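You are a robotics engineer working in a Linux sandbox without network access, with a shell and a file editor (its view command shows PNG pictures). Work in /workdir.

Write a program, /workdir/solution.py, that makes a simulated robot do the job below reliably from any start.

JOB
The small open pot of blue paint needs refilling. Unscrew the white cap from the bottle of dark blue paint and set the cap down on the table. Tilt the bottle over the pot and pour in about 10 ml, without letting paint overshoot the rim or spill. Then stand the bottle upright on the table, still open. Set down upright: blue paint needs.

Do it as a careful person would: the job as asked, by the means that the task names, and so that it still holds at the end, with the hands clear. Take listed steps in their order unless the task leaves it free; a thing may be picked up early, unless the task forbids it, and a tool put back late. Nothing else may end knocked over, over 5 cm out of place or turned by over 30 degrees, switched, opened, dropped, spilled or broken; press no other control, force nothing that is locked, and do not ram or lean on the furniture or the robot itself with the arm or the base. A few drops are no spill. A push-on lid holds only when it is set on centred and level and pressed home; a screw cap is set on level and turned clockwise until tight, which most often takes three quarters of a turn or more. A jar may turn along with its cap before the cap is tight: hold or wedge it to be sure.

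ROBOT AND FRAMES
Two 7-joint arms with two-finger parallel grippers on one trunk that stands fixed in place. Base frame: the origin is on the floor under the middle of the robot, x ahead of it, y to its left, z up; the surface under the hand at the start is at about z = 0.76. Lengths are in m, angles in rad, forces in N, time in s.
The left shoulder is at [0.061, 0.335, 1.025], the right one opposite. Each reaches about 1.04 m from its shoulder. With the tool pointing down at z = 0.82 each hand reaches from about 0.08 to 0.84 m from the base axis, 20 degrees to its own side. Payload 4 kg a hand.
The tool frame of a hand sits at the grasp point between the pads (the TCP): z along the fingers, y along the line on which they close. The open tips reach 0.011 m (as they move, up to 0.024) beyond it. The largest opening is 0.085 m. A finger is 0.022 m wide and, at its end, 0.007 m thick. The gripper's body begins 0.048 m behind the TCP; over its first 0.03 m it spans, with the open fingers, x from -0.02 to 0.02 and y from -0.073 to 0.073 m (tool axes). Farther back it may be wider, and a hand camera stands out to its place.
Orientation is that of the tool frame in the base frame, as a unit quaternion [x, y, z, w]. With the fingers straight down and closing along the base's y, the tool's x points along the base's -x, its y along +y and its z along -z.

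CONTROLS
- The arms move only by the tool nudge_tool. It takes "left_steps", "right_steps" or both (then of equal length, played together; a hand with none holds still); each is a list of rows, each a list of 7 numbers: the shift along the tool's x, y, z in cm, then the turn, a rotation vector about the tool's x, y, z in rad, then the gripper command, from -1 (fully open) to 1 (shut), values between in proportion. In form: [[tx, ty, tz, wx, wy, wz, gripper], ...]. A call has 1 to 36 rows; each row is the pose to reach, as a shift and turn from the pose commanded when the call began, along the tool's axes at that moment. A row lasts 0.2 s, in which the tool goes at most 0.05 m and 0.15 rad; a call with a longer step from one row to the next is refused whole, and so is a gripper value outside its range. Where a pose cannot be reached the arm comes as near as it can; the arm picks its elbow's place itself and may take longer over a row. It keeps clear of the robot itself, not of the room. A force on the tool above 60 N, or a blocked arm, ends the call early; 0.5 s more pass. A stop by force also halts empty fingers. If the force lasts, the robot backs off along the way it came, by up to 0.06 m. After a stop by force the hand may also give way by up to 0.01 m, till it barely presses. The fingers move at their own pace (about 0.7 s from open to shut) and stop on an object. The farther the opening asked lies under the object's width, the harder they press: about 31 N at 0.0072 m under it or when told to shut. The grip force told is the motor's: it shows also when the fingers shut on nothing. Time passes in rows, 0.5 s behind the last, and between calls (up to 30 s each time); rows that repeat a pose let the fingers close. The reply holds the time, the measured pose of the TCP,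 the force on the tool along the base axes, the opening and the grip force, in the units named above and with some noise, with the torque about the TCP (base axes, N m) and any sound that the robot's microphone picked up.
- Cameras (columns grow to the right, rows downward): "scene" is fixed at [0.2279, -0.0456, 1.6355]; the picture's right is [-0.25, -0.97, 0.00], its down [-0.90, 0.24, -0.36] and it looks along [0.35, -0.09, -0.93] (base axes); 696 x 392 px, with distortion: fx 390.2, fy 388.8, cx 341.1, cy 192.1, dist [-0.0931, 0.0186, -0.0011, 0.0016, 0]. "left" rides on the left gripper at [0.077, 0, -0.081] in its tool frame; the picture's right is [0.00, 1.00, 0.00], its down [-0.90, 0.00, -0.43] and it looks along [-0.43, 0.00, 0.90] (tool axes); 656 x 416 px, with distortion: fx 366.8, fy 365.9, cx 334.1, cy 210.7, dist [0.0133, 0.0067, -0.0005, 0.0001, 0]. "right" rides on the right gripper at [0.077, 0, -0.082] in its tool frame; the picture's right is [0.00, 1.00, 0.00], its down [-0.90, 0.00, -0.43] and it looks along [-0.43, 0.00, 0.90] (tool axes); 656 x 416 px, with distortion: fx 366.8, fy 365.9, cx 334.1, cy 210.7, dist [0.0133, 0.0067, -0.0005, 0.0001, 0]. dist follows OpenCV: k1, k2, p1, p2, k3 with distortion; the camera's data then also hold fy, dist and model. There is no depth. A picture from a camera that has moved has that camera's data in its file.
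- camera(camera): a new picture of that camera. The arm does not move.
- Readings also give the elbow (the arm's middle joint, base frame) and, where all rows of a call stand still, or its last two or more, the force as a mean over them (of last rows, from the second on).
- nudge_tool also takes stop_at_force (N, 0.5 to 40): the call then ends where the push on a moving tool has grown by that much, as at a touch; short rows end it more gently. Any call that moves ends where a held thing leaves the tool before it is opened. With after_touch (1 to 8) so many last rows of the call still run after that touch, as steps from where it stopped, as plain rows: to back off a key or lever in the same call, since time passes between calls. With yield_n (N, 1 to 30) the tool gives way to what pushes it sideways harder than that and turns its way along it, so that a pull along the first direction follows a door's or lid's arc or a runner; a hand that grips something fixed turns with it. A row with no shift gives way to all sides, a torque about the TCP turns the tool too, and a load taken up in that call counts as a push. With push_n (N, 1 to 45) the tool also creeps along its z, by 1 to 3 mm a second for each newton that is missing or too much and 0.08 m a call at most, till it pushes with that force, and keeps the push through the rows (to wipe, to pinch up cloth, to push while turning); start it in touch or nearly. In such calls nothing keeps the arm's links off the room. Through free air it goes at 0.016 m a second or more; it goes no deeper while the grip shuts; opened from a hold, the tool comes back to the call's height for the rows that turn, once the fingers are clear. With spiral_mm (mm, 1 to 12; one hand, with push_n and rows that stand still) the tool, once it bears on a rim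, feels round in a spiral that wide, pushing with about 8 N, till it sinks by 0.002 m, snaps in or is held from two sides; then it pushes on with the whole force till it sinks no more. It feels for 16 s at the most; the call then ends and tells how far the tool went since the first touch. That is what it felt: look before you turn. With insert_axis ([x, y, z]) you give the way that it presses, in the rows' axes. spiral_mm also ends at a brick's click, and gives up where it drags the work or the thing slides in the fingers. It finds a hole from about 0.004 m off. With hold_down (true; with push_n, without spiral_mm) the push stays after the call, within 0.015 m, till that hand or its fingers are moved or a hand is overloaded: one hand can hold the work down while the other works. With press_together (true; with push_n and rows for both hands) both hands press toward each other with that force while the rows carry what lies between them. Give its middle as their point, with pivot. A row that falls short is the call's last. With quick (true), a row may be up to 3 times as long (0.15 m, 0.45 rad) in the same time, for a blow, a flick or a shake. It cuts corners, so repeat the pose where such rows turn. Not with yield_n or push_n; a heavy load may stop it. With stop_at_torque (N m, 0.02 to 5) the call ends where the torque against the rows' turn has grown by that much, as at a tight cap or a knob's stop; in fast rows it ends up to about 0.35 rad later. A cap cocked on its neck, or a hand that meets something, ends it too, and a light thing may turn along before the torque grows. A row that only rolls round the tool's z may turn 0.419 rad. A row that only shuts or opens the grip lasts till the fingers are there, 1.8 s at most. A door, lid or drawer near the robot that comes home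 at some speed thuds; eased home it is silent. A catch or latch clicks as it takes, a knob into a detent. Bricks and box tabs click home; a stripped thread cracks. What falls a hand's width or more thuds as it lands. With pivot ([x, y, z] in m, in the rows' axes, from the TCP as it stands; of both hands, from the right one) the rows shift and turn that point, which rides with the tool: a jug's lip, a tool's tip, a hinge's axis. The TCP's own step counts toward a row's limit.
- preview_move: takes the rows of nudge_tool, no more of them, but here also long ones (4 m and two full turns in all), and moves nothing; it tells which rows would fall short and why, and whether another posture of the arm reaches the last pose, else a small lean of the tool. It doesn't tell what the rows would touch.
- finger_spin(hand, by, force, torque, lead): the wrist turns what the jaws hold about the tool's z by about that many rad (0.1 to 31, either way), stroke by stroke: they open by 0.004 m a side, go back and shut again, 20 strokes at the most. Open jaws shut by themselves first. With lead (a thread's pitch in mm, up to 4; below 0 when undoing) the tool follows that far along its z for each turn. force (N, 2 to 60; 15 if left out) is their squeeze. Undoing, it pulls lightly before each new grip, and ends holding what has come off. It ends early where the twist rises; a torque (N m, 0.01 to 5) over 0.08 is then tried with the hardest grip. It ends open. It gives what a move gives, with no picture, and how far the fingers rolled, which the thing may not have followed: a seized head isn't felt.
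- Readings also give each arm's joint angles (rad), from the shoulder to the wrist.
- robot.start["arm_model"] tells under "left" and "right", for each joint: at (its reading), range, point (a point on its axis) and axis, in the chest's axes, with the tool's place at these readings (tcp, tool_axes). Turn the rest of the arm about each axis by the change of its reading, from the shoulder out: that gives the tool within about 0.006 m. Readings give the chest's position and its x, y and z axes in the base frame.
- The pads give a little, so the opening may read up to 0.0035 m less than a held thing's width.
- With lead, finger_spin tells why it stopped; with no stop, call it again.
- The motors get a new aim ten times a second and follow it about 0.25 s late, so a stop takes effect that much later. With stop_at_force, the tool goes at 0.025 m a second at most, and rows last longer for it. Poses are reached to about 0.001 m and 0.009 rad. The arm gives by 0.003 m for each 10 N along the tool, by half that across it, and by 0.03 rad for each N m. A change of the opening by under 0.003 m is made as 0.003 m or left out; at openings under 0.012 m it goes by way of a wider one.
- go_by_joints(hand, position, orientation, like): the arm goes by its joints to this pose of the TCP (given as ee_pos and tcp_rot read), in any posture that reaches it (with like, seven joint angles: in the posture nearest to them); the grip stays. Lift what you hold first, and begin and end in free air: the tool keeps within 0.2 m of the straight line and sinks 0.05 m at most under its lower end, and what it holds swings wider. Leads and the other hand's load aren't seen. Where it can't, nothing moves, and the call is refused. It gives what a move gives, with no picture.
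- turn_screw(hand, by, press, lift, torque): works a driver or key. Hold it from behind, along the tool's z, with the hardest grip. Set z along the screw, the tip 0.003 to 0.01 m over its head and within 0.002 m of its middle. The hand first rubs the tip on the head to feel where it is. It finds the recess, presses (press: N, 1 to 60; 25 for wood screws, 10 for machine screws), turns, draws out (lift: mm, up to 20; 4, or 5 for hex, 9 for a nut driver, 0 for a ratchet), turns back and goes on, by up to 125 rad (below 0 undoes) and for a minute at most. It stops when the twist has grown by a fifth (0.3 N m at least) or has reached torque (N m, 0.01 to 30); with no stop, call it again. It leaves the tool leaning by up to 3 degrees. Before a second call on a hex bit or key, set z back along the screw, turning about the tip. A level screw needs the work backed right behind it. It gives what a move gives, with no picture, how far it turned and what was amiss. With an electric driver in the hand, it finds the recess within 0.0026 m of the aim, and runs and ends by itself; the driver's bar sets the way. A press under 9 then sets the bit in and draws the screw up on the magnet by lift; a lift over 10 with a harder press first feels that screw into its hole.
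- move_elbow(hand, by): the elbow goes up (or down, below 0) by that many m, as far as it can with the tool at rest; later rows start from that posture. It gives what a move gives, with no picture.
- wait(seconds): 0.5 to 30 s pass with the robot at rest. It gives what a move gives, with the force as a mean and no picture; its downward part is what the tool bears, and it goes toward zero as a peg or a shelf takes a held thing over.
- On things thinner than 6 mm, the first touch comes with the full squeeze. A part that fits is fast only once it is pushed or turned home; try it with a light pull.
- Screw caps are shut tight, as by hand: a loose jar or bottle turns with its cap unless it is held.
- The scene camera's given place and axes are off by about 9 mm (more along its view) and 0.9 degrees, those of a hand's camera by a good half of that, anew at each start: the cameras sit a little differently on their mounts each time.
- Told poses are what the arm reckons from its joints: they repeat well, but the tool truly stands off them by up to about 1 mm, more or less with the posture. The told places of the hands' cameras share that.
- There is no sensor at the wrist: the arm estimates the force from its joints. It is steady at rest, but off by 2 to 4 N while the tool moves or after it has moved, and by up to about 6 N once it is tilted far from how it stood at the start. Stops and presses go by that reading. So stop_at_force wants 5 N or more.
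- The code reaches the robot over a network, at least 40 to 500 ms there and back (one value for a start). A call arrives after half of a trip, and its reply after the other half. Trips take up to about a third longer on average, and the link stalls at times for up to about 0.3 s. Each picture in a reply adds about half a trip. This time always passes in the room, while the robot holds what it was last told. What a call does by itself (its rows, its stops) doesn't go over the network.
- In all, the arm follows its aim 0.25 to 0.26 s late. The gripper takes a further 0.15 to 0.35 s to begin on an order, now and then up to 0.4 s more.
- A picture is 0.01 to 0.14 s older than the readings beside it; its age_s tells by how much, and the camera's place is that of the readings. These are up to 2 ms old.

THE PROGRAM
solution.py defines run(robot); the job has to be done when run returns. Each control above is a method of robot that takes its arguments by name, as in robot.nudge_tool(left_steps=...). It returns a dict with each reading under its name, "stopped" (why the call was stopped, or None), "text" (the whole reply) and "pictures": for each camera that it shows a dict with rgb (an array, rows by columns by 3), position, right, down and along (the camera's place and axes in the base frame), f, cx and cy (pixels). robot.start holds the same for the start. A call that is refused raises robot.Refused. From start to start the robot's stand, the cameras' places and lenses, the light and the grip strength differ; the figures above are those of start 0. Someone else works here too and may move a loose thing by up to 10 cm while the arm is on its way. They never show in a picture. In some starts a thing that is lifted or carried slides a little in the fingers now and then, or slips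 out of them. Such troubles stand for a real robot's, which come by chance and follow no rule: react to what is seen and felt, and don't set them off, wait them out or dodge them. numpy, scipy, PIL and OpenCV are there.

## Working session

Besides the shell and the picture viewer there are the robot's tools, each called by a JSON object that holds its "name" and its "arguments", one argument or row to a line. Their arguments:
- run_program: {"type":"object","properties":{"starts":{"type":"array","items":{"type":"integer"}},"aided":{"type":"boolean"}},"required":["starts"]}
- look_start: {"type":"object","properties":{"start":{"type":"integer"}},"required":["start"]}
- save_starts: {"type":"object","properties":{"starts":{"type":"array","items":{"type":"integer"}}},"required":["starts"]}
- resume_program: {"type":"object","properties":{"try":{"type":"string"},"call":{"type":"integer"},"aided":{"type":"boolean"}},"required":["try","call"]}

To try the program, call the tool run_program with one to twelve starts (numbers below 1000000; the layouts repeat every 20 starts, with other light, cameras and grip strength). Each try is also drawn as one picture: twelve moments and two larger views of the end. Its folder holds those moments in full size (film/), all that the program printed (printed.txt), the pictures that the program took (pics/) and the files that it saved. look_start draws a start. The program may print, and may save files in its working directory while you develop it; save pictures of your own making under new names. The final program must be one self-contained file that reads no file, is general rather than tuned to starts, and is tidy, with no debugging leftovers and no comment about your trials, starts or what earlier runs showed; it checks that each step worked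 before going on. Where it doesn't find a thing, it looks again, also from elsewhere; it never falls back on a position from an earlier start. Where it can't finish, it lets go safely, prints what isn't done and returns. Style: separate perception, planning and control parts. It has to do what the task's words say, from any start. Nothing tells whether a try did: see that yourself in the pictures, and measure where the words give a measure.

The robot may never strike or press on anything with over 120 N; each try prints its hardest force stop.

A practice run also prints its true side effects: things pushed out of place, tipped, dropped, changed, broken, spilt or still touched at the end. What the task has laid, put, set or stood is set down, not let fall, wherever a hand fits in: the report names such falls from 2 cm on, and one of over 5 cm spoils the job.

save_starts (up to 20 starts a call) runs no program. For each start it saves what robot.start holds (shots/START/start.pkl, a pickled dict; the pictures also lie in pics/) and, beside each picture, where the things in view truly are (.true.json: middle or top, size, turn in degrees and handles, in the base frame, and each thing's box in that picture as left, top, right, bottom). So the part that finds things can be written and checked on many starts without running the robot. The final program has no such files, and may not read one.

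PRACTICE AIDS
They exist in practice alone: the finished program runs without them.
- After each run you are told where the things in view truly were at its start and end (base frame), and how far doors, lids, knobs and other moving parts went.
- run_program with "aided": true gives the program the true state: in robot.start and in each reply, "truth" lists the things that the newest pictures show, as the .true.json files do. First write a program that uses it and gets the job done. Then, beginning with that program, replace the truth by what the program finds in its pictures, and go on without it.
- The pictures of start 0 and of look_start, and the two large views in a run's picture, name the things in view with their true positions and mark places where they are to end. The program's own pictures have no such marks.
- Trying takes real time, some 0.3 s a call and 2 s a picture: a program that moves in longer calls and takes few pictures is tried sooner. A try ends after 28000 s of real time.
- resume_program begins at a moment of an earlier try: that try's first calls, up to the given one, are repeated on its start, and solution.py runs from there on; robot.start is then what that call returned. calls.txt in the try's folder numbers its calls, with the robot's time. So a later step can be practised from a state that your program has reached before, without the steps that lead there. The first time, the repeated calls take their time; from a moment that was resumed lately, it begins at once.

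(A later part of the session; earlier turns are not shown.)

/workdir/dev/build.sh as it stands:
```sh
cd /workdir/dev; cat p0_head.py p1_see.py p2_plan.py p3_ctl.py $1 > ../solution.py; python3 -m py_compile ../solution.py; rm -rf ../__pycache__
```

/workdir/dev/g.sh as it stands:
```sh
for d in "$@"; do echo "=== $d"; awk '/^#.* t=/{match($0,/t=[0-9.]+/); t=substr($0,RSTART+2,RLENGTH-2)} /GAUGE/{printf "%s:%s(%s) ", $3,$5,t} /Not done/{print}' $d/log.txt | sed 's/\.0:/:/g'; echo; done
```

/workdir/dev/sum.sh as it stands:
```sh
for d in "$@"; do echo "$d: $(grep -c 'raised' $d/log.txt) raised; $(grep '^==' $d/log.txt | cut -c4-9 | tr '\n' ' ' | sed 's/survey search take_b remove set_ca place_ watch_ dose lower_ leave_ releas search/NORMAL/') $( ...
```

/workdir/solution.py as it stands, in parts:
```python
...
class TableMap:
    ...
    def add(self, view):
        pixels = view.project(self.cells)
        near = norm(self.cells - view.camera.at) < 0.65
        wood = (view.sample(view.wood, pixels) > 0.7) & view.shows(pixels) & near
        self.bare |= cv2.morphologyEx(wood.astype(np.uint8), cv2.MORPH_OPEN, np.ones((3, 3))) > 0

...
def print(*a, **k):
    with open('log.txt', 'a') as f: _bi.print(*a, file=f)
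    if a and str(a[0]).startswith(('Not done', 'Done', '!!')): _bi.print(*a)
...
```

```bash
cd /workdir/runs; sh ../dev/sum.sh 030_start*; sh ../dev/g.sh 030_start9 030_start11; grep -c "measure_grip None" 030_start*/log.txt; ls 030_start9 | tr '\n' ' '
```

```text
030_start10: 0 raised; survey search take_b remove twist_ place_ watch_ INJECT INJECT dose let_pa lower_ leave_ releas search  onset 88.2 cut 93.9 8.20 flow 0.65 T 0.47 !! inject (14, 0.018) !! dose 10.46 Done: 10.5 ml poured. 
030_start11: 0 raised; survey search take_b remove twist_ place_ watch_ INJECT INJECT dose let_pa lower_ leave_ releas search  onset 90.7 cut 96.2 8.32 flow 0.74 T 0.23 !! inject (8, 0.02) !! dose 10.69 Done: 10.7 ml poured. 
030_start6: 0 raised; survey search take_b remove twist_ place_ watch_ INJECT INJECT dose let_pa lower_ leave_ releas search  onset 92.2 cut 98.2 7.92 flow 0.80 T 0.60 !! inject (-9, 0.014) !! dose 10.09 Done: 10.1 ml poured. 
030_start9: 0 raised; survey search take_b remove twist_ place_ watch_ INJECT INJECT dose let_pa let_pa let_pa lower_ leave_ releas search  onset 92.2 cut 96.7 8.05 flow 0.15 T 0.33 !! inject (18, 0.016) !! dose 9.10 Done: 9.1 ml poured. 
=== 030_start9
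50:0.01(95.3) 36.2:0.27(97.8) 40.2:0.19(99.8) 44.2:0.13(101.8) 48.2:0.24(103.8) 52.2:0.12(105.7) 56.2:0.13(107.7) 60.2:0.20(109.6) 64.2:0.14(111.6) 68.2:0.09(113.7) 72.2:0.15(115.6) 76.2:0.14(117.6) 80.2:-0.02(119.6) 82.2:0.09(121.6) 84.2:0.03(123.5) 86.2:0.37(125.7) 88.2:0.52(127.7) 90.2:0.48(129.8) 92.2:-0.61(131.8) 92.2:-0.39(131.8) 92.2:-0.10(131.8) 92.2:0.03(131.8) 92.2:0.39(131.8) 92.2:0.46(131.8) 93.7:1.33(135.0) 93.7:1.50(135.0) 93.7:1.69(135.0) 93.7:1.96(135.0) 93.7:2.14(135.0) 95.2:2.71(137.8) 95.2:3.08(137.8) 95.2:3.21(137.8) 95.2:3.28(137.8) 95.2:3.34(137.8) 96.7:4.63(140.5) 96.7:4.32(140.5) 96.7:4.60(140.5) 96.7:3.64(140.5) 96.7:7.30(155.1) 96.7:7.17(155.1) 96.7:7.95(168.6) 96.7:8.00(168.6) 96.7:8.05(168.6) 
=== 030_start11
50:-0.02(89.5) 46.7:0.28(91.6) 50.7:0.21(93.2) 54.7:0.26(94.8) 58.7:0.21(96.5) 62.7:0.19(98.1) 66.7:0.19(99.8) 70.7:0.21(101.6) 74.7:0.15(103.4) 78.7:0.18(105.0) 80.7:0.17(106.7) 82.7:0.28(108.3) 84.7:0.27(109.9) 86.7:0.19(111.5) 88.7:0.17(113.2) 90.7:-0.63(114.9) 90.7:-0.48(114.9) 90.7:-0.40(114.9) 90.7:-0.26(114.9) 90.7:-0.20(114.9) 90.7:0.01(114.9) 90.7:0.12(114.9) 92.2:0.65(117.3) 92.2:0.91(117.3) 92.2:1.06(117.3) 92.2:1.24(117.3) 92.2:1.44(117.3) 92.2:1.60(117.3) 92.2:1.75(117.3) 92.2:1.86(117.3) 92.2:2.14(117.3) 92.2:2.28(117.3) 92.2:2.36(117.3) 92.2:2.51(117.3) 93.7:3.18(121.0) 93.7:3.48(121.0) 93.7:3.62(121.0) 93.7:3.70(121.0) 93.7:3.86(121.0) 93.7:4.03(121.0) 93.7:4.14(121.0) 95.2:4.94(123.5) 95.2:5.11(123.5) 95.2:5.67(123.5) 95.2:5.71(123.5) 95.2:5.91(123.5) 95.2:6.17(123.5) 95.2:6.32(123.5) 95.2:6.45(123.5) 95.2:6.62(123.5) 95.2:6.70(123.5) 95.2:6.91(123.5) 96.2:7.63(126.8) 96.2:7.79(126.8) 96.2:8.06(126.8) 96.2:8.18(126.8) 96.2:8.31(126.8) 
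030_start10/log.txt:0
030_start11/log.txt:0
030_start6/log.txt:0
030_start9/log.txt:0
c001.pkl c004.pkl c006.pkl c008.pkl c010.pkl c013.pkl c020.pkl c026.pkl c027.pkl c028.pkl c031.pkl c032.pkl c041.pkl c042.pkl c043.pkl c045.pkl c046.pkl c049.pkl c050.pkl c052.pkl c053.pkl c055.pkl c056.pkl c058.pkl c059.pkl c061.pkl c062.pkl c064.pkl c065.pkl c067.pkl c068.pkl c070.pkl c071.pkl c073.pkl c074.pkl c076.pkl c077.pkl c079.pkl c080.pkl c082.pkl c083.pkl c085.pkl c086.pkl c088.pkl c089.pkl c091.pkl c092.pkl c094.pkl c095.pkl c097.pkl c098.pkl c100.pkl c101.pkl c102.pkl c103.pkl c104.pkl c105.pkl c107.pkl c108.pkl c109.pkl c110.pkl c111.pkl c113.pkl c114.pkl c115.pkl c116.pkl c117.pkl c119.pkl c120.pkl c121.pkl c122.pkl c123.pkl c128.pkl c129.pkl c130.pkl c132.pkl c134.pkl c135.pkl c136.pkl c141.pkl c142.pkl c143.pkl c145.pkl c147.pkl c148.pkl c149.pkl c150.pkl c155.pkl c156.pkl c157.pkl c162.pkl c166.pkl c170.pkl calls.txt film film.png log.txt pics printed.txt solution.py 
```

```bash
cd /workdir/dev; sh build.sh; cd ..; wc solution.py; python3 -m pyflakes solution.py 2>&1 | head; awk 'length>118{print FILENAME": "FNR": "length}' solution.py; grep -nE "open\(|pickle|truth|print\(|import |start [0-9]|trial|earlier|debug|TODO" solution.py; python3 - <<'E'
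import ast,re
src=open('/workdir/solution.py').read()
t=ast.parse(src)
names=set()
for n in ast.walk(t):
    if isinstance(n,(ast.FunctionDef,ast.ClassDef)): names.add(n.name)
    if isinstance(n,ast.Name) and isinstance(n.ctx,ast.Store) and n.id.isupper(): names.add(n.id)
print('unused:',[n for n in names if len(re.findall(r'\b'+n+r'\b',src))<2])
E
sed -n '/def lower_bottle/,/def abandon_bottle/p;/def bring_bottle_over_pot/,/def leave_bottle/p' solution.py
```

```text
 1340  6822 60167 solution.py
python3.13: No module named pyflakes
7:import itertools
8:from collections import namedtuple
10:import cv2
11:import numpy as np
12:from scipy.optimize import least_squares
13:from scipy.spatial.transform import Rotation
14:from scipy.stats import theilslopes
224:        it doesn't show. Later bands hide earlier ones."""
1338:        print("Not done:", "; ".join(undone + ([str(trouble)] if trouble else [])))
1340:        print(f"Done: {job.poured:.1f} ml poured.")
unused: []
    def lower_bottle(self):
        """Rights the held bottle and stands it at its place, without letting go."""
        left = self.left
        if self.pouring and self.tilt > DRY_TILT:
            self.tilt_to(DRY_TILT)
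        self.pouring = None
        for stand in rank_stands(self.table, away_from_pot(self.home, self.pot), self.pot):
            path = carry_path(self.held_bottle(), stand, self.grip, self.pot)
            rest = resting_tool_pose(stand, self.grip)
            if left.can_reach([*path, rest, *retreat(rest)]):
                break
        else:
            raise Trouble("the bottle can't be brought to the table")
        left.go(*path, stride=0.015)
        self.stands = False
        seen = self.check_grip()
        for _ in range(3):
            grip = self.grip
            rest = resting_tool_pose(stand, grip)
            if seen:
                left.go(rest.shifted(0.012 * UP), stride=0.005)
            left.feel_down(rest.at[2] if seen else rest.at[2] - 0.015)
            seen = self.check_grip()
            if not self.grip.differs_from(grip, np.inf, np.radians(5)):
                break
            left.go(left.aim.shifted(0.012 * UP), stride=0.005)
        else:
            raise Slipped("the bottle keeps swinging in the fingers")
        self.bottle, self.stands = stand, True

    def release_bottle(self):
        left = self.left
        if left.pinching:
            left.set_opening(FULL_OPENING if left.aim.axes[2, 2] > -0.7 else LYING_OPENING)
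        left.go(*retreat(left.aim), stride=0.02)
        left.set_opening(FULL_OPENING)
        self.pouring = None

    def abandon_bottle(self):
    def bring_bottle_over_pot(self):
        for pouring in rank_pourings(self.pot):
            path = carry_path(self.held_bottle(), pouring.bottle_pose(DRY_TILT), self.grip, self.pot)
            if self.left.can_reach(path + pouring.path(DRY_TILT, STEEPEST_TILT, self.grip)):
                self.stands = False
                self.left.go(*path, stride=0.015)
                self.pouring, self.tilt = pouring, DRY_TILT
                return
        raise Trouble("the pot is out of reach")

    def tilt_to(self, tilt):
        self.left.go(*self.pouring.path(self.tilt, tilt, self.grip))
        self.tilt = tilt

    def can_tilt_on(self):
        """Whether the bottle is seen in the fingers, and sits well enough there to be poured from."""
        known = self.grip
        if not self.check_grip() or has_slid(self.grip, self.regrips):
            return False
        return self.grip is known or self.left.can_reach(self.pouring.path(self.tilt, AMPLE_TILT, self.grip))

    def level(self):
        """The paint's level, or None if the pot isn't clearly in its place."""
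        view = self.right.look(calibrating=False)
        return read_level(view, self.pot) if pot_stays(view, self.pot) else None

    def settled_level(self):
        """The mean level of some pictures, or None, and the time that one picture takes."""
        first, second = self.left.wait(0.5), self.left.wait(0.5)
        levels = [self.level() for _ in range(3)]
        period = max(0.05, (self.left.wait(0.5) - 2 * second + first) / 3)
        return (None if None in levels else np.mean(levels)), period

    def let_paint_run(self, amount_at, period):
        """Tilts the bottle bit by bit until enough will have run out, the paint stops running,
        or the pot or the bottle isn't seen in its place."""
        doser = Doser(self.poured, period)
        while (level := self.level()) is not None:
            doser.note(self.readings["clock"], amount_at(level))
            if doser.running:
                self.poured = doser.amount + doser.STILL_TO_COME
            if doser.enough() or doser.stalled():
                return
            further = doser.further_tilt(self.tilt)
            if further:
                if self.tilt >= STEEPEST_TILT or not (doser.running or self.can_tilt_on()):
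                    return
                self.tilt_to(self.tilt + further)

    def dose(self):
        """Pours, tilts back and reads how much has come, until that is enough or something moves."""
        before = self.poured
        empty, period = self.settled_level()
        if empty is None:
            return

        def amount_at(level):
            return before + paint_between(empty, level)

        for _ in range(4):
            self.let_paint_run(amount_at, period)
            steepest = self.tilt
            self.tilt_to(max(DRY_TILT, steepest - np.radians(25)))
            self.left.wait(3)
            level, _ = self.settled_level()
            if level is None:
                return
            self.poured = amount_at(level) if amount_at(level) > before + Doser.FAINTEST else before
            if self.has_poured() or steepest >= STEEPEST_TILT or not self.can_tilt_on():
                return
            self.tilt_to(steepest)

    def has_poured(self):
        return self.poured > DOSE - DOSE_LEEWAY

    def pour(self):
        for _ in range(7):
            if self.has_poured():
                return
            if not self.check_grip() or has_slid(self.grip):
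                self.release_bottle()
                self.take_bottle()
                self.regrips += 1
            self.watch_pot()
            self.bring_bottle_over_pot()
            self.dose()
            self.lower_bottle()
        if not self.has_poured():
            raise Trouble("too little paint came out")

    def leave_bottle(self):
```

{"name": "run_program", "arguments": {
  "starts": [36,37,38,39,40,41,42,43,44,45,46,47]
}}

```text
start 36: the program ran to its end; ended at 142 s after 157 calls; force stops 0; side effects: none; picture: runs/031_start36/film.png
truly, at the start (base frame, m): blue paint bottle middle [0.54, 0.05, 0.81], turned -90.0 degrees; blue paint pot middle [0.54, -0.1, 0.774], turned -90.0 degrees; craft table top [0.77, -0.1, 0.76], turned -90.0 degrees; paint bottle cap middle [0.54, 0.05, 0.856], turned -90.0 degrees; small mixing cup middle [0.695, 0.245, 0.78], turned -90.0 degrees; bare oval cement stone middle [0.7, 0.36, 0.769], turned -102.0 degrees; turntable plate middle [0.73, -0.37, 0.788], turned to -0.0 degrees (shut 0.0, open 360.0); painting turntable middle [0.73, -0.37, 0.77], turned -90.0 degrees; wooden stirring stick middle [0.753, 0.32, 0.761], turned -94.0 degrees; slate blue oval stone middle [0.778, -0.12, 0.77], turned -87.0 degrees; pink pot lid middle [0.8, 0.235, 0.784], turned -90.0 degrees; rough round cement cast middle [0.705, 0.46, 0.77], turned -60.0 degrees; cotton swab middle [0.791, -0.285, 0.762], turned -100.0 degrees; pink paint pot middle [0.8, 0.235, 0.773], turned -90.0 degrees; teal pot lid middle [0.815, 0.31, 0.784], turned -90.0 degrees; paper towel middle [0.788, -0.088, 0.76], its own corners [[0.657, 0.06, 0.76], [0.639, -0.219, 0.76], [0.919, -0.237, 0.76], [0.937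, 0.043, 0.76]], 100% lying open
truly, at the end (base frame, m): blue paint bottle middle [0.538, 0.05, 0.81], turned -94.0 degrees; blue paint pot middle [0.54, -0.1, 0.774], turned -90.0 degrees; craft table top [0.77, -0.1, 0.76], turned -90.0 degrees; small mixing cup middle [0.695, 0.245, 0.78], turned -90.0 degrees; paint bottle cap middle [0.445, -0.04, 0.767], turned -90.0 degrees; turntable plate middle [0.73, -0.37, 0.788], turned to -0.0 degrees (shut 0.0, open 360.0); slate blue oval stone middle [0.778, -0.12, 0.77], turned -87.0 degrees; painting turntable middle [0.73, -0.37, 0.77], turned -90.0 degrees; pink pot lid middle [0.8, 0.235, 0.784], turned -90.0 degrees; cotton swab middle [0.791, -0.285, 0.762], turned -100.0 degrees; wooden stirring stick middle [0.753, 0.32, 0.761], turned -94.0 degrees; pink paint pot middle [0.8, 0.235, 0.773], turned -90.0 degrees; paper towel middle [0.788, -0.088, 0.76], its own corners [[0.657, 0.06, 0.76], [0.639, -0.219, 0.76], [0.919, -0.237, 0.76], [0.937, 0.043, 0.76]], 100% lying open; cotton swab middle [0.813, -0.285, 0.762], turned -93.0 degrees; paint bottle cap middle [0.865, 0.125, 0.856], turned -78.0 degrees; cotton swab middle [0.835, -0.285, 0.762], turned -86.0 degrees
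truly, parts that move: turntable plate turns from 0 (shut) to 360 (open) degrees: -0 at the start, -0 to -0 on the way, -0 at the end
Done: 10.2 ml poured.

start 37: the program ran to its end; ended at 145 s after 149 calls; force stops 0; side effects: none; picture: runs/031_start37/film.png
truly, at the start (base frame, m): blue paint bottle middle [0.54, 0.05, 0.81], turned -90.0 degrees; blue paint pot middle [0.54, -0.1, 0.774], turned -90.0 degrees; craft table top [0.77, -0.1, 0.76], turned -90.0 degrees; paint bottle cap middle [0.54, 0.05, 0.856], turned -90.0 degrees; small mixing cup middle [0.695, 0.245, 0.78], turned -90.0 degrees
truly, at the end (base frame, m): blue paint bottle middle [0.539, 0.05, 0.81], turned -90.0 degrees; blue paint pot middle [0.54, -0.1, 0.774], turned -90.0 degrees; craft table top [0.77, -0.1, 0.76], turned -90.0 degrees; paint bottle cap middle [0.451, -0.045, 0.767], turned -90.0 degrees; small mixing cup middle [0.695, 0.245, 0.78], turned -90.0 degrees; turntable plate middle [0.73, -0.37, 0.788], turned to -0.0 degrees (shut 0.0, open 360.0); slate blue oval stone middle [0.778, -0.12, 0.77], turned -87.0 degrees; bare oval cement stone middle [0.7, 0.36, 0.769], turned -102.0 degrees; painting turntable middle [0.73, -0.37, 0.77], turned -90.0 degrees; pink pot lid middle [0.8, 0.235, 0.784], turned -90.0 degrees; wooden stirring stick middle [0.753, 0.32, 0.761], turned -94.0 degrees; pink paint pot middle [0.8, 0.235, 0.773], turned -90.0 degrees; cotton swab middle [0.791, -0.285, 0.762], turned -100.0 degrees; paper towel middle [0.788, -0.088, 0.76], its own corners [[0.657, 0.06, 0.76], [0.639, -0.219, 0.76], [0.919, -0.237, 0.76], [0.937, 0.043, 0.76]], 100% lying open; paint bottle cap middle [0.865, 0.125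, 0.856], turned -78.0 degrees; cotton swab middle [0.813, -0.285, 0.762], turned -93.0 degrees
truly, parts that move: left table drawer slides from 0 (shut) to 320 (open) mm: 0 at the start, 0 to 0 on the way, 0 at the end; turntable plate turns from 0 (shut) to 360 (open) degrees: -0 at the start, -0 to -0 on the way, -0 at the end
Done: 10.0 ml poured.

start 38: the program ran to its end; ended at 150 s after 178 calls; force stops 0; side effects: none; picture: runs/031_start38/film.png
truly, at the start (base frame, m): blue paint bottle middle [0.54, 0.05, 0.81], turned -90.0 degrees; blue paint pot middle [0.54, -0.1, 0.774], turned -90.0 degrees; craft table top [0.77, -0.1, 0.76], turned -90.0 degrees; paint bottle cap middle [0.54, 0.05, 0.856], turned -90.0 degrees; small mixing cup middle [0.695, 0.245, 0.78], turned -90.0 degrees
truly, at the end (base frame, m): blue paint bottle middle [0.539, 0.049, 0.81], turned -90.0 degrees; blue paint pot middle [0.54, -0.1, 0.774], turned -90.0 degrees; craft table top [0.77, -0.1, 0.76], turned -90.0 degrees; paint bottle cap middle [0.465, -0.055, 0.767], turned -90.0 degrees; small mixing cup middle [0.695, 0.245, 0.78], turned -90.0 degrees; turntable plate middle [0.73, -0.37, 0.788], turned to -0.0 degrees (shut 0.0, open 360.0); slate blue oval stone middle [0.778, -0.12, 0.77], turned -87.0 degrees; painting turntable middle [0.73, -0.37, 0.77], turned -90.0 degrees; bare oval cement stone middle [0.7, 0.36, 0.769], turned -102.0 degrees; pink pot lid middle [0.8, 0.235, 0.784], turned -90.0 degrees; cotton swab middle [0.791, -0.285, 0.762], turned -100.0 degrees; paper towel middle [0.788, -0.088, 0.76], its own corners [[0.657, 0.061, 0.76], [0.639, -0.219, 0.76], [0.919, -0.237, 0.76], [0.937, 0.043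, 0.76]], 100% lying open; wooden stirring stick middle [0.753, 0.32, 0.761], turned -94.0 degrees; pink paint pot middle [0.8, 0.235, 0.773], turned -90.0 degrees; cotton swab middle [0.813, -0.285, 0.762], turned -93.0 degrees; cotton swab middle [0.835, -0.285, 0.762], turned -86.0 degrees
truly, parts that move: turntable plate turns from 0 (shut) to 360 (open) degrees: -0 at the start, -0 to -0 on the way, -0 at the end
Done: 10.2 ml poured.

start 39: the program ran to its end; ended at 172 s after 137 calls; force stops 0; side effects: none; picture: runs/031_start39/film.png
truly, at the start (base frame, m): blue paint bottle middle [0.54, 0.05, 0.81], turned -90.0 degrees; blue paint pot middle [0.54, -0.1, 0.774], turned -90.0 degrees; craft table top [0.77, -0.1, 0.76], turned -90.0 degrees; paint bottle cap middle [0.54, 0.05, 0.856], turned -90.0 degrees; slate blue oval stone middle [0.778, -0.12, 0.77], turned -87.0 degrees; turntable plate middle [0.73, -0.37, 0.788], turned to -0.0 degrees (shut 0.0, open 360.0); small mixing cup middle [0.695, 0.245, 0.78], turned -90.0 degrees; painting turntable middle [0.73, -0.37, 0.77], turned -90.0 degrees; paper towel middle [0.788, -0.088, 0.76], its own corners [[0.657, 0.06, 0.76], [0.639, -0.219, 0.76], [0.919, -0.237, 0.76], [0.937, 0.043, 0.76]], 100% lying open; cotton swab middle [0.791, -0.285, 0.762], turned -100.0 degrees; cotton swab middle [0.813, -0.285, 0.762], turned -93.0 degrees; paint palette middle [0.818, -0.028, 0.767], turned -96.0 degrees; pink and white dotting tool middle [0.853, -0.156, 0.766], turned 4.0 degrees; cotton swab middle [0.835, -0.285, 0.762], turned -86.0 degrees; bare oval cement stone middle [0.7, 0.36, 0.769], turned -102.0 degrees
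truly, at the end (base frame, m): blue paint bottle middle [0.54, 0.05, 0.81], turned -90.0 degrees; blue paint pot middle [0.54, -0.1, 0.774], turned -90.0 degrees; craft table top [0.77, -0.1, 0.76], turned -90.0 degrees; paint bottle cap middle [0.467, -0.055, 0.767], turned -90.0 degrees; small mixing cup middle [0.695, 0.245, 0.78], turned -90.0 degrees; slate blue oval stone middle [0.778, -0.12, 0.77], turned -87.0 degrees; turntable plate middle [0.73, -0.37, 0.788], turned to -0.0 degrees (shut 0.0, open 360.0); bare oval cement stone middle [0.7, 0.36, 0.769], turned -102.0 degrees; painting turntable middle [0.73, -0.37, 0.77], turned -90.0 degrees; pink pot lid middle [0.8, 0.235, 0.784], turned -90.0 degrees; cotton swab middle [0.791, -0.285, 0.762], turned -100.0 degrees; wooden stirring stick middle [0.753, 0.32, 0.761], turned -94.0 degrees; pink paint pot middle [0.8, 0.235, 0.773], turned -90.0 degrees; paper towel middle [0.788, -0.088, 0.76], its own corners [[0.657, 0.06, 0.76], [0.639, -0.219, 0.76], [0.919, -0.237, 0.76], [0.937, 0.043, 0.76]], 100% lying open; cotton swab middle [0.813, -0.285, 0.762], turned -93.0 degrees; paint bottle cap middle [0.865, 0.125, 0.856], turned -78.0 degrees
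truly, parts that move: turntable plate turns from 0 (shut) to 360 (open) degrees: -0 at the start, -0 to -0 on the way, -0 at the end
Done: 10.0 ml poured.

start 40: the program ran to its end; ended at 149 s after 172 calls; force stops 0; side effects: none; picture: runs/031_start40/film.png
truly, at the start (base frame, m): blue paint bottle middle [0.49, 0.0, 0.81], turned -90.0 degrees; blue paint pot middle [0.49, -0.15, 0.774], turned -90.0 degrees; craft table top [0.72, -0.15, 0.76], turned -90.0 degrees; paint bottle cap middle [0.49, 0.0, 0.856], turned -90.0 degrees; turntable plate middle [0.68, -0.42, 0.788], turned to -0.0 degrees (shut 0.0, open 360.0); painting turntable middle [0.68, -0.42, 0.77], turned -90.0 degrees; slate blue oval stone middle [0.728, -0.17, 0.77], turned -87.0 degrees; small mixing cup middle [0.645, 0.195, 0.78], turned -90.0 degrees; cotton swab middle [0.741, -0.335, 0.762], turned -100.0 degrees; paper towel middle [0.738, -0.138, 0.76], its own corners [[0.607, 0.01, 0.76], [0.589, -0.269, 0.76], [0.869, -0.287, 0.76], [0.887, -0.007, 0.76]], 100% lying open; cotton swab middle [0.763, -0.335, 0.762], turned -93.0 degrees; cotton swab middle [0.785, -0.335, 0.762], turned -86.0 degrees; bare oval cement stone middle [0.65, 0.31, 0.769], turned -102.0 degrees; pink and white dotting tool middle [0.803, -0.206, 0.766], turned 4.0 degrees; paint palette middle [0.768, -0.078, 0.767], turned -96.0 degrees; wooden stirring stick middle [0.703, 0.27, 0.761], turned -94.0 degrees
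truly, at the end (base frame, m): blue paint bottle middle [0.49, 0.0, 0.81], turned -90.0 degrees; blue paint pot middle [0.49, -0.15, 0.774], turned -90.0 degrees; craft table top [0.72, -0.15, 0.76], turned -90.0 degrees; small mixing cup middle [0.645, 0.195, 0.78], turned -90.0 degrees; paint bottle cap middle [0.395, -0.09, 0.767], turned -90.0 degrees; slate blue oval stone middle [0.728, -0.17, 0.77], turned -87.0 degrees; turntable plate middle [0.68, -0.42, 0.788], turned to -0.0 degrees (shut 0.0, open 360.0); bare oval cement stone middle [0.65, 0.31, 0.769], turned -102.0 degrees; pink pot lid middle [0.75, 0.185, 0.784], turned -90.0 degrees; painting turntable middle [0.68, -0.42, 0.77], turned -90.0 degrees; wooden stirring stick middle [0.703, 0.27, 0.761], turned -94.0 degrees; cotton swab middle [0.741, -0.335, 0.762], turned -100.0 degrees; pink paint pot middle [0.75, 0.185, 0.773], turned -90.0 degrees; paper towel middle [0.738, -0.138, 0.76], its own corners [[0.607, 0.01, 0.76], [0.589, -0.269, 0.76], [0.869, -0.287, 0.76], [0.887, -0.007, 0.76]], 100% lying open; cotton swab middle [0.763, -0.335, 0.762], turned -93.0 degrees; paint bottle cap middle [0.815, 0.075, 0.856], turned -78.0 degrees
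truly, parts that move: turntable plate turns from 0 (shut) to 360 (open) degrees: -0 at the start, -0 to -0 on the way, -0 at the end
Done: 10.0 ml poured.

start 41: the program ran to its end; ended at 147 s after 161 calls; force stops 0; side effects: none; picture: runs/031_start41/film.png
truly, at the start (base frame, m): blue paint bottle middle [0.59, 0.05, 0.81], turned -90.0 degrees; blue paint pot middle [0.59, -0.1, 0.774], turned -90.0 degrees; craft table top [0.82, -0.1, 0.76], turned -90.0 degrees; paint bottle cap middle [0.59, 0.05, 0.856], turned -90.0 degrees; turntable plate middle [0.78, -0.37, 0.788], turned to -0.0 degrees (shut 0.0, open 360.0); painting turntable middle [0.78, -0.37, 0.77], turned -90.0 degrees; slate blue oval stone middle [0.828, -0.12, 0.77], turned -87.0 degrees
truly, at the end (base frame, m): blue paint bottle middle [0.59, 0.05, 0.81], turned -90.0 degrees; blue paint pot middle [0.59, -0.1, 0.774], turned -90.0 degrees; craft table top [0.82, -0.1, 0.76], turned -90.0 degrees; paint bottle cap middle [0.517, -0.055, 0.767], turned -90.0 degrees; small mixing cup middle [0.745, 0.245, 0.78], turned -90.0 degrees; turntable plate middle [0.78, -0.37, 0.788], turned to -0.0 degrees (shut 0.0, open 360.0); slate blue oval stone middle [0.828, -0.12, 0.77], turned -87.0 degrees; bare oval cement stone middle [0.75, 0.36, 0.769], turned -102.0 degrees; painting turntable middle [0.78, -0.37, 0.77], turned -90.0 degrees; pink pot lid middle [0.85, 0.235, 0.784], turned -90.0 degrees; cotton swab middle [0.841, -0.285, 0.762], turned -100.0 degrees; wooden stirring stick middle [0.803, 0.32, 0.761], turned -94.0 degrees; pink paint pot middle [0.85, 0.235, 0.773], turned -90.0 degrees; paper towel middle [0.838, -0.088, 0.76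], its own corners [[0.707, 0.06, 0.76], [0.689, -0.219, 0.76], [0.969, -0.237, 0.76], [0.987, 0.043, 0.76]], 100% lying open; cotton swab middle [0.863, -0.285, 0.762], turned -93.0 degrees; paint bottle cap middle [0.915, 0.125, 0.856], turned -78.0 degrees
truly, parts that move: turntable plate turns from 0 (shut) to 360 (open) degrees: -0 at the start, -0 to -0 on the way, -0 at the end; left table drawer slides from 0 (shut) to 320 (open) mm: 0 at the start, 0 to 0 on the way, 0 at the end
Done: 10.2 ml poured.

start 42: the program ran to its end; ended at 156 s after 163 calls; force stops 0; side effects: none; picture: runs/031_start42/film.png
truly, at the start (base frame, m): blue paint bottle middle [0.54, 0.05, 0.81], turned -90.0 degrees; blue paint pot middle [0.54, -0.1, 0.774], turned -90.0 degrees; craft table top [0.77, -0.1, 0.76], turned -90.0 degrees; paint bottle cap middle [0.54, 0.05, 0.856], turned -90.0 degrees; turntable plate middle [0.73, -0.37, 0.788], turned to -0.0 degrees (shut 0.0, open 360.0); painting turntable middle [0.73, -0.37, 0.77], turned -90.0 degrees; slate blue oval stone middle [0.778, -0.12, 0.77], turned -87.0 degrees; cotton swab middle [0.791, -0.285, 0.762], turned -100.0 degrees; paper towel middle [0.788, -0.088, 0.76], its own corners [[0.657, 0.06, 0.76], [0.639, -0.219, 0.76], [0.919, -0.237, 0.76], [0.937, 0.043, 0.76]], 100% lying open; cotton swab middle [0.813, -0.285, 0.762], turned -93.0 degrees; small mixing cup middle [0.695, 0.245, 0.78], turned -90.0 degrees; cotton swab middle [0.835, -0.285, 0.762], turned -86.0 degrees; pink and white dotting tool middle [0.853, -0.156, 0.766], turned 4.0 degrees; paint palette middle [0.818, -0.028, 0.767], turned -96.0 degrees
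truly, at the end (base frame, m): blue paint bottle middle [0.541, 0.052, 0.81], turned -81.0 degrees; blue paint pot middle [0.54, -0.1, 0.774], turned -90.0 degrees; craft table top [0.77, -0.1, 0.76], turned -90.0 degrees; small mixing cup middle [0.695, 0.245, 0.78], turned -90.0 degrees; paint bottle cap middle [0.451, -0.04, 0.767], turned -85.0 degrees; slate blue oval stone middle [0.778, -0.12, 0.77], turned -87.0 degrees; turntable plate middle [0.73, -0.37, 0.788], turned to -0.0 degrees (shut 0.0, open 360.0); painting turntable middle [0.73, -0.37, 0.77], turned -90.0 degrees; pink pot lid middle [0.8, 0.235, 0.784], turned -90.0 degrees; cotton swab middle [0.791, -0.285, 0.762], turned -100.0 degrees; paper towel middle [0.788, -0.088, 0.76], its own corners [[0.657, 0.06, 0.76], [0.639, -0.219, 0.76], [0.919, -0.237, 0.76], [0.937, 0.043, 0.76]], 100% lying open; wooden stirring stick middle [0.753, 0.32, 0.761], turned -94.0 degrees; pink paint pot middle [0.8, 0.235, 0.773], turned -90.0 degrees; cotton swab middle [0.813, -0.285, 0.762], turned -93.0 degrees; cotton swab middle [0.835, -0.285, 0.762], turned -86.0 degrees; pink and white dotting tool middle [0.853, -0.156, 0.766], turned 4.0 degrees
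truly, parts that move: turntable plate turns from 0 (shut) to 360 (open) degrees: -0 at the start, -0 to -0 on the way, -0 at the end
Done: 9.8 ml poured.

start 43: the program ran to its end; ended at 308 s after 217 calls; force stops 0; side effects: none; picture: runs/031_start43/film.png
truly, at the start (base frame, m): blue paint bottle middle [0.49, 0.0, 0.81], turned -90.0 degrees; blue paint pot middle [0.49, -0.15, 0.774], turned -90.0 degrees; craft table top [0.72, -0.15, 0.76], turned -90.0 degrees; paint bottle cap middle [0.49, 0.0, 0.856], turned -90.0 degrees; small mixing cup middle [0.645, 0.195, 0.78], turned -90.0 degrees; bare oval cement stone middle [0.65, 0.31, 0.769], turned -102.0 degrees; pink pot lid middle [0.75, 0.185, 0.784], turned -90.0 degrees; paint bottle cap middle [0.815, 0.075, 0.856], turned -78.0 degrees; left table drawer middle [0.519, 0.23, 0.659], slid to 0.0 (shut 0.0, open 0.32); pink paint pot middle [0.75, 0.185, 0.773], turned -90.0 degrees; wooden stirring stick middle [0.703, 0.27, 0.761], turned -94.0 degrees; teal pot lid middle [0.765, 0.26, 0.784], turned -90.0 degrees; white paint bottle middle [0.815, 0.075, 0.81], turned -78.0 degrees; teal paint pot middle [0.765, 0.26, 0.773], turned -90.0 degrees
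truly, at the end (base frame, m): blue paint bottle middle [0.486, 0.014, 0.81], turned -105.0 degrees; blue paint pot middle [0.49, -0.15, 0.774], turned -90.0 degrees; craft table top [0.72, -0.15, 0.76], turned -90.0 degrees; paint bottle cap middle [0.401, -0.095, 0.767], turned -83.0 degrees; small mixing cup middle [0.645, 0.195, 0.78], turned -90.0 degrees; turntable plate middle [0.68, -0.42, 0.788], turned to -0.0 degrees (shut 0.0, open 360.0); slate blue oval stone middle [0.728, -0.17, 0.77], turned -87.0 degrees; painting turntable middle [0.68, -0.42, 0.77], turned -90.0 degrees; bare oval cement stone middle [0.65, 0.31, 0.769], turned -102.0 degrees; left table drawer middle [0.519, 0.23, 0.659], slid to 0.0 (shut 0.0, open 0.32); pink pot lid middle [0.75, 0.185, 0.784], turned -90.0 degrees; cotton swab middle [0.741, -0.335, 0.762], turned -100.0 degrees; paper towel middle [0.738, -0.138, 0.76], its own corners [[0.607, 0.011, 0.76], [0.589, -0.269, 0.76], [0.869, -0.287, 0.76], [0.887, -0.007, 0.76]], 100% lying open; pink paint pot middle [0.75, 0.185, 0.773], turned -90.0 degrees; wooden stirring stick middle [0.703, 0.27, 0.761], turned -94.0 degrees; cotton swab middle [0.763, -0.335, 0.762], turned -93.0 degrees
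truly, parts that move: left table drawer slides from 0 (shut) to 320 (open) mm: 0 at the start, 0 to 0 on the way, 0 at the end; turntable plate turns from 0 (shut) to 360 (open) degrees: -0 at the start, -0 to -0 on the way, -0 at the end; right table drawer slides from 0 (shut) to 320 (open) mm: 0 at the start, 0 to 0 on the way, 0 at the end
Done: 9.8 ml poured.

start 44: the program ran to its end; ended at 150 s after 157 calls; force stops 0; side effects: none; picture: runs/031_start44/film.png
truly, at the start (base frame, m): blue paint bottle middle [0.59, 0.05, 0.81], turned -90.0 degrees; blue paint pot middle [0.59, -0.1, 0.774], turned -90.0 degrees; craft table top [0.82, -0.1, 0.76], turned -90.0 degrees; paint bottle cap middle [0.59, 0.05, 0.856], turned -90.0 degrees; turntable plate middle [0.78, -0.37, 0.788], turned to -0.0 degrees (shut 0.0, open 360.0); slate blue oval stone middle [0.828, -0.12, 0.77], turned -87.0 degrees; painting turntable middle [0.78, -0.37, 0.77], turned -90.0 degrees; cotton swab middle [0.841, -0.285, 0.762], turned -100.0 degrees; paper towel middle [0.838, -0.088, 0.76], its own corners [[0.707, 0.06, 0.76], [0.689, -0.219, 0.76], [0.969, -0.237, 0.76], [0.987, 0.043, 0.76]], 100% lying open
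truly, at the end (base frame, m): blue paint bottle middle [0.591, 0.05, 0.81], turned -91.0 degrees; blue paint pot middle [0.59, -0.1, 0.774], turned -90.0 degrees; craft table top [0.82, -0.1, 0.76], turned -90.0 degrees; paint bottle cap middle [0.5, -0.045, 0.767], turned -91.0 degrees; small mixing cup middle [0.745, 0.245, 0.78], turned -90.0 degrees; turntable plate middle [0.78, -0.37, 0.788], turned to -0.0 degrees (shut 0.0, open 360.0); slate blue oval stone middle [0.828, -0.12, 0.77], turned -87.0 degrees; bare oval cement stone middle [0.75, 0.36, 0.769], turned -102.0 degrees; painting turntable middle [0.78, -0.37, 0.77], turned -90.0 degrees; pink pot lid middle [0.85, 0.235, 0.784], turned -90.0 degrees; cotton swab middle [0.841, -0.285, 0.762], turned -100.0 degrees; wooden stirring stick middle [0.803, 0.32, 0.761], turned -94.0 degrees; pink paint pot middle [0.85, 0.235, 0.773], turned -90.0 degrees; paper towel middle [0.838, -0.088, 0.76], its own corners [[0.707, 0.06, 0.76], [0.689, -0.219, 0.76], [0.969, -0.237, 0.76], [0.987, 0.043, 0.76]], 100% lying open; cotton swab middle [0.863, -0.285, 0.762], turned -93.0 degrees; paint bottle cap middle [0.915, 0.125, 0.856], turned -78.0 degrees
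truly, parts that move: turntable plate turns from 0 (shut) to 360 (open) degrees: -0 at the start, -0 to -0 on the way, -0 at the end; left table drawer slides from 0 (shut) to 320 (open) mm: 0 at the start, 0 to 0 on the way, 0 at the end
Done: 10.0 ml poured.

start 45: the program ran to its end; ended at 155 s after 132 calls; force stops 0; side effects: none; picture: runs/031_start45/film.png
truly, at the start (base frame, m): blue paint bottle middle [0.54, 0.05, 0.81], turned -90.0 degrees; blue paint pot middle [0.54, -0.1, 0.774], turned -90.0 degrees; craft table top [0.77, -0.1, 0.76], turned -90.0 degrees; paint bottle cap middle [0.54, 0.05, 0.856], turned -90.0 degrees; turntable plate middle [0.73, -0.37, 0.788], turned to -0.0 degrees (shut 0.0, open 360.0); painting turntable middle [0.73, -0.37, 0.77], turned -90.0 degrees; cotton swab middle [0.791, -0.285, 0.762], turned -100.0 degrees; small mixing cup middle [0.695, 0.245, 0.78], turned -90.0 degrees; slate blue oval stone middle [0.778, -0.12, 0.77], turned -87.0 degrees
truly, at the end (base frame, m): blue paint bottle middle [0.537, 0.049, 0.81], turned -90.0 degrees; blue paint pot middle [0.54, -0.1, 0.774], turned -90.0 degrees; craft table top [0.77, -0.1, 0.76], turned -90.0 degrees; small mixing cup middle [0.695, 0.245, 0.78], turned -90.0 degrees; paint bottle cap middle [0.446, -0.04, 0.767], turned -90.0 degrees; slate blue oval stone middle [0.778, -0.12, 0.77], turned -87.0 degrees; turntable plate middle [0.73, -0.37, 0.788], turned to -0.0 degrees (shut 0.0, open 360.0); bare oval cement stone middle [0.7, 0.36, 0.769], turned -102.0 degrees; painting turntable middle [0.73, -0.37, 0.77], turned -90.0 degrees; pink pot lid middle [0.8, 0.235, 0.784], turned -90.0 degrees; cotton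 swab middle [0.791, -0.285, 0.762], turned -100.0 degrees; paper towel middle [0.788, -0.088, 0.76], its own corners [[0.657, 0.06, 0.76], [0.639, -0.219, 0.76], [0.919, -0.237, 0.76], [0.937, 0.043, 0.76]], 100% lying open; wooden stirring stick middle [0.753, 0.32, 0.761], turned -94.0 degrees; pink paint pot middle [0.8, 0.235, 0.773], turned -90.0 degrees; cotton swab middle [0.813, -0.285, 0.762], turned -93.0 degrees; paint bottle cap middle [0.865, 0.125, 0.856], turned -78.0 degrees
truly, parts that move: turntable plate turns from 0 (shut) to 360 (open) degrees: -0 at the start, -0 to -0 on the way, -0 at the end
Done: 10.2 ml poured.

start 46: the program ran to its end; ended at 180 s after 128 calls; force stops 0; side effects: none; picture: runs/031_start46/film.png
truly, at the start (base frame, m): blue paint bottle middle [0.49, 0.0, 0.81], turned -90.0 degrees; blue paint pot middle [0.49, -0.15, 0.774], turned -90.0 degrees; craft table top [0.72, -0.15, 0.76], turned -90.0 degrees; paint bottle cap middle [0.49, 0.0, 0.856], turned -90.0 degrees; small mixing cup middle [0.645, 0.195, 0.78], turned -90.0 degrees; bare oval cement stone middle [0.65, 0.31, 0.769], turned -102.0 degrees; pink pot lid middle [0.75, 0.185, 0.784], turned -90.0 degrees; wooden stirring stick middle [0.703, 0.27, 0.761], turned -94.0 degrees; pink paint pot middle [0.75, 0.185, 0.773], turned -90.0 degrees; paint bottle cap middle [0.815, 0.075, 0.856], turned -78.0 degrees; teal pot lid middle [0.765, 0.26, 0.784], turned -90.0 degrees; teal paint pot middle [0.765, 0.26, 0.773], turned -90.0 degrees; white paint bottle middle [0.815, 0.075, 0.81], turned -78.0 degrees; rough round cement cast middle [0.655, 0.41, 0.77], turned -60.0 degrees; yellow pot lid middle [0.775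, 0.335, 0.784], turned -90.0 degrees; yellow paint pot middle [0.775, 0.335, 0.773], turned -90.0 degrees
truly, at the end (base frame, m): blue paint bottle middle [0.489, 0.0, 0.81], turned -90.0 degrees; blue paint pot middle [0.49, -0.15, 0.774], turned -90.0 degrees; craft table top [0.72, -0.15, 0.76], turned -90.0 degrees; small mixing cup middle [0.645, 0.195, 0.78], turned -90.0 degrees; paint bottle cap middle [0.39, -0.085, 0.767], turned -90.0 degrees; turntable plate middle [0.68, -0.42, 0.788], turned to -0.0 degrees (shut 0.0, open 360.0); slate blue oval stone middle [0.728, -0.17, 0.77], turned -87.0 degrees; bare oval cement stone middle [0.65, 0.31, 0.769], turned -102.0 degrees; painting turntable middle [0.68, -0.42, 0.77], turned -90.0 degrees; pink pot lid middle [0.75, 0.185, 0.784], turned -90.0 degrees; cotton swab middle [0.741, -0.335, 0.762], turned -100.0 degrees; wooden stirring stick middle [0.703, 0.27, 0.761], turned -94.0 degrees; pink paint pot middle [0.75, 0.185, 0.773], turned -90.0 degrees; paper towel middle [0.738, -0.138, 0.76], its own corners [[0.607, 0.01, 0.76], [0.589, -0.269, 0.76], [0.869, -0.287, 0.76], [0.887, -0.007, 0.76]], 100% lying open; cotton swab middle [0.763, -0.335, 0.762], turned -93.0 degrees; paint bottle cap middle [0.815, 0.075, 0.856], turned -78.0 degrees
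truly, parts that move: turntable plate turns from 0 (shut) to 360 (open) degrees: -0 at the start, -0 to -0 on the way, -0 at the end
Done: 10.3 ml poured.

start 47: the program ran to its end; ended at 163 s after 164 calls; force stops 0; side effects: none; picture: runs/031_start47/film.png
truly, at the start (base frame, m): blue paint bottle middle [0.59, 0.05, 0.81], turned -90.0 degrees; blue paint pot middle [0.59, -0.1, 0.774], turned -90.0 degrees; craft table top [0.82, -0.1, 0.76], turned -90.0 degrees; paint bottle cap middle [0.59, 0.05, 0.856], turned -90.0 degrees; turntable plate middle [0.78, -0.37, 0.788], turned to -0.0 degrees (shut 0.0, open 360.0)
truly, at the end (base frame, m): blue paint bottle middle [0.589, 0.049, 0.81], turned -90.0 degrees; blue paint pot middle [0.59, -0.1, 0.774], turned -90.0 degrees; craft table top [0.82, -0.1, 0.76], turned -90.0 degrees; small mixing cup middle [0.745, 0.245, 0.78], turned -90.0 degrees; paint bottle cap middle [0.49, -0.035, 0.767], turned -90.0 degrees; slate blue oval stone middle [0.828, -0.12, 0.77], turned -87.0 degrees; turntable plate middle [0.78, -0.37, 0.788], turned to -0.0 degrees (shut 0.0, open 360.0); bare oval cement stone middle [0.75, 0.36, 0.769], turned -102.0 degrees; painting turntable middle [0.78, -0.37, 0.77], turned -90.0 degrees; pink pot lid middle [0.85, 0.235, 0.784], turned -90.0 degrees; cotton swab middle [0.841, -0.285, 0.762], turned -100.0 degrees; paper towel middle [0.838, -0.088, 0.76], its own corners [[0.707, 0.06, 0.76], [0.689, -0.219, 0.76], [0.969, -0.237, 0.76], [0.987, 0.043, 0.76]], 100% lying open; wooden stirring stick middle [0.803, 0.32, 0.761], turned -94.0 degrees; pink paint pot middle [0.85, 0.235, 0.773], turned -90.0 degrees; cotton swab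 middle [0.863, -0.285, 0.762], turned -93.0 degrees; paint bottle cap middle [0.915, 0.125, 0.856], turned -78.0 degrees
truly, parts that move: turntable plate turns from 0 (shut) to 360 (open) degrees: -0 at the start, -0 to -0 on the way, -0 at the end; left table drawer slides from 0 (shut) to 320 (open) mm: 0 at the start, 0 to 0 on the way, 0 at the end
Done: 9.9 ml poured.
```

```bash
cd /workdir/runs/031_start43; ls; ls pics | wc -l; cut -c1-110 calls.txt | grep -v "camera\|wait" | head -130
```

```text
calls.txt
film
film.png
pics
printed.txt
solution.py
216
2 1.4 s preview_move
3 5.7 s nudge_tool
5 8.7 s nudge_tool
7 11.0 s nudge_tool
9 13.2 s nudge_tool
11 15.8 s nudge_tool
12 19.3 s nudge_tool
14 22.5 s nudge_tool
15 24.6 s nudge_tool
16 60.9 s finger_spin
17 62.7 s nudge_tool
18 63.1 s preview_move
19 66.0 s nudge_tool
21 68.5 s nudge_tool
22 71.8 s nudge_tool
24 74.6 s nudge_tool
25 76.5 s nudge_tool
29 78.9 s preview_move
30 83.3 s nudge_tool
33 85.0 s preview_move
34 89.7 s nudge_tool
44 99.8 s nudge_tool
53 110.8 s preview_move
54 114.3 s nudge_tool
57 121.2 s nudge_tool
59 124.2 s nudge_tool
65 131.2 s nudge_tool
66 134.0 s nudge_tool
67 135.1 s nudge_tool
68 135.5 s preview_move
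69 137.2 s nudge_tool
71 140.3 s nudge_tool
73 142.6 s nudge_tool
75 145.6 s nudge_tool
77 149.4 s nudge_tool
78 149.8 s preview_move
79 152.1 s nudge_tool
82 153.6 s preview_move
83 157.5 s nudge_tool
92 166.1 s nudge_tool
101 177.2 s preview_move
102 180.7 s nudge_tool
104 183.4 s nudge_tool
105 186.7 s nudge_tool
109 191.9 s nudge_tool
110 194.8 s nudge_tool
111 195.8 s nudge_tool
112 196.2 s preview_move
113 197.7 s nudge_tool
115 200.7 s nudge_tool
117 203.1 s nudge_tool
119 205.3 s nudge_tool
121 207.9 s nudge_tool
122 208.3 s preview_move
123 210.6 s nudge_tool
126 212.1 s preview_move
127 216.0 s nudge_tool
136 224.5 s nudge_tool
139 227.2 s nudge_tool
142 229.2 s preview_move
143 230.2 s nudge_tool
146 232.9 s nudge_tool
149 235.5 s nudge_tool
152 238.4 s nudge_tool
155 241.1 s nudge_tool
158 243.8 s nudge_tool
161 246.4 s nudge_tool
164 249.0 s nudge_tool
167 251.7 s nudge_tool
170 254.4 s nudge_tool
173 257.1 s nudge_tool
176 259.8 s nudge_tool
179 262.5 s nudge_tool
182 265.3 s nudge_tool
192 271.6 s nudge_tool
195 274.4 s nudge_tool
203 285.6 s nudge_tool
204 286.0 s preview_move
205 289.5 s nudge_tool
207 292.1 s nudge_tool
208 295.1 s nudge_tool
212 300.2 s nudge_tool
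213 303.1 s nudge_tool
214 304.2 s nudge_tool
216 306.4 s nudge_tool
217 308.1 s nudge_tool
```

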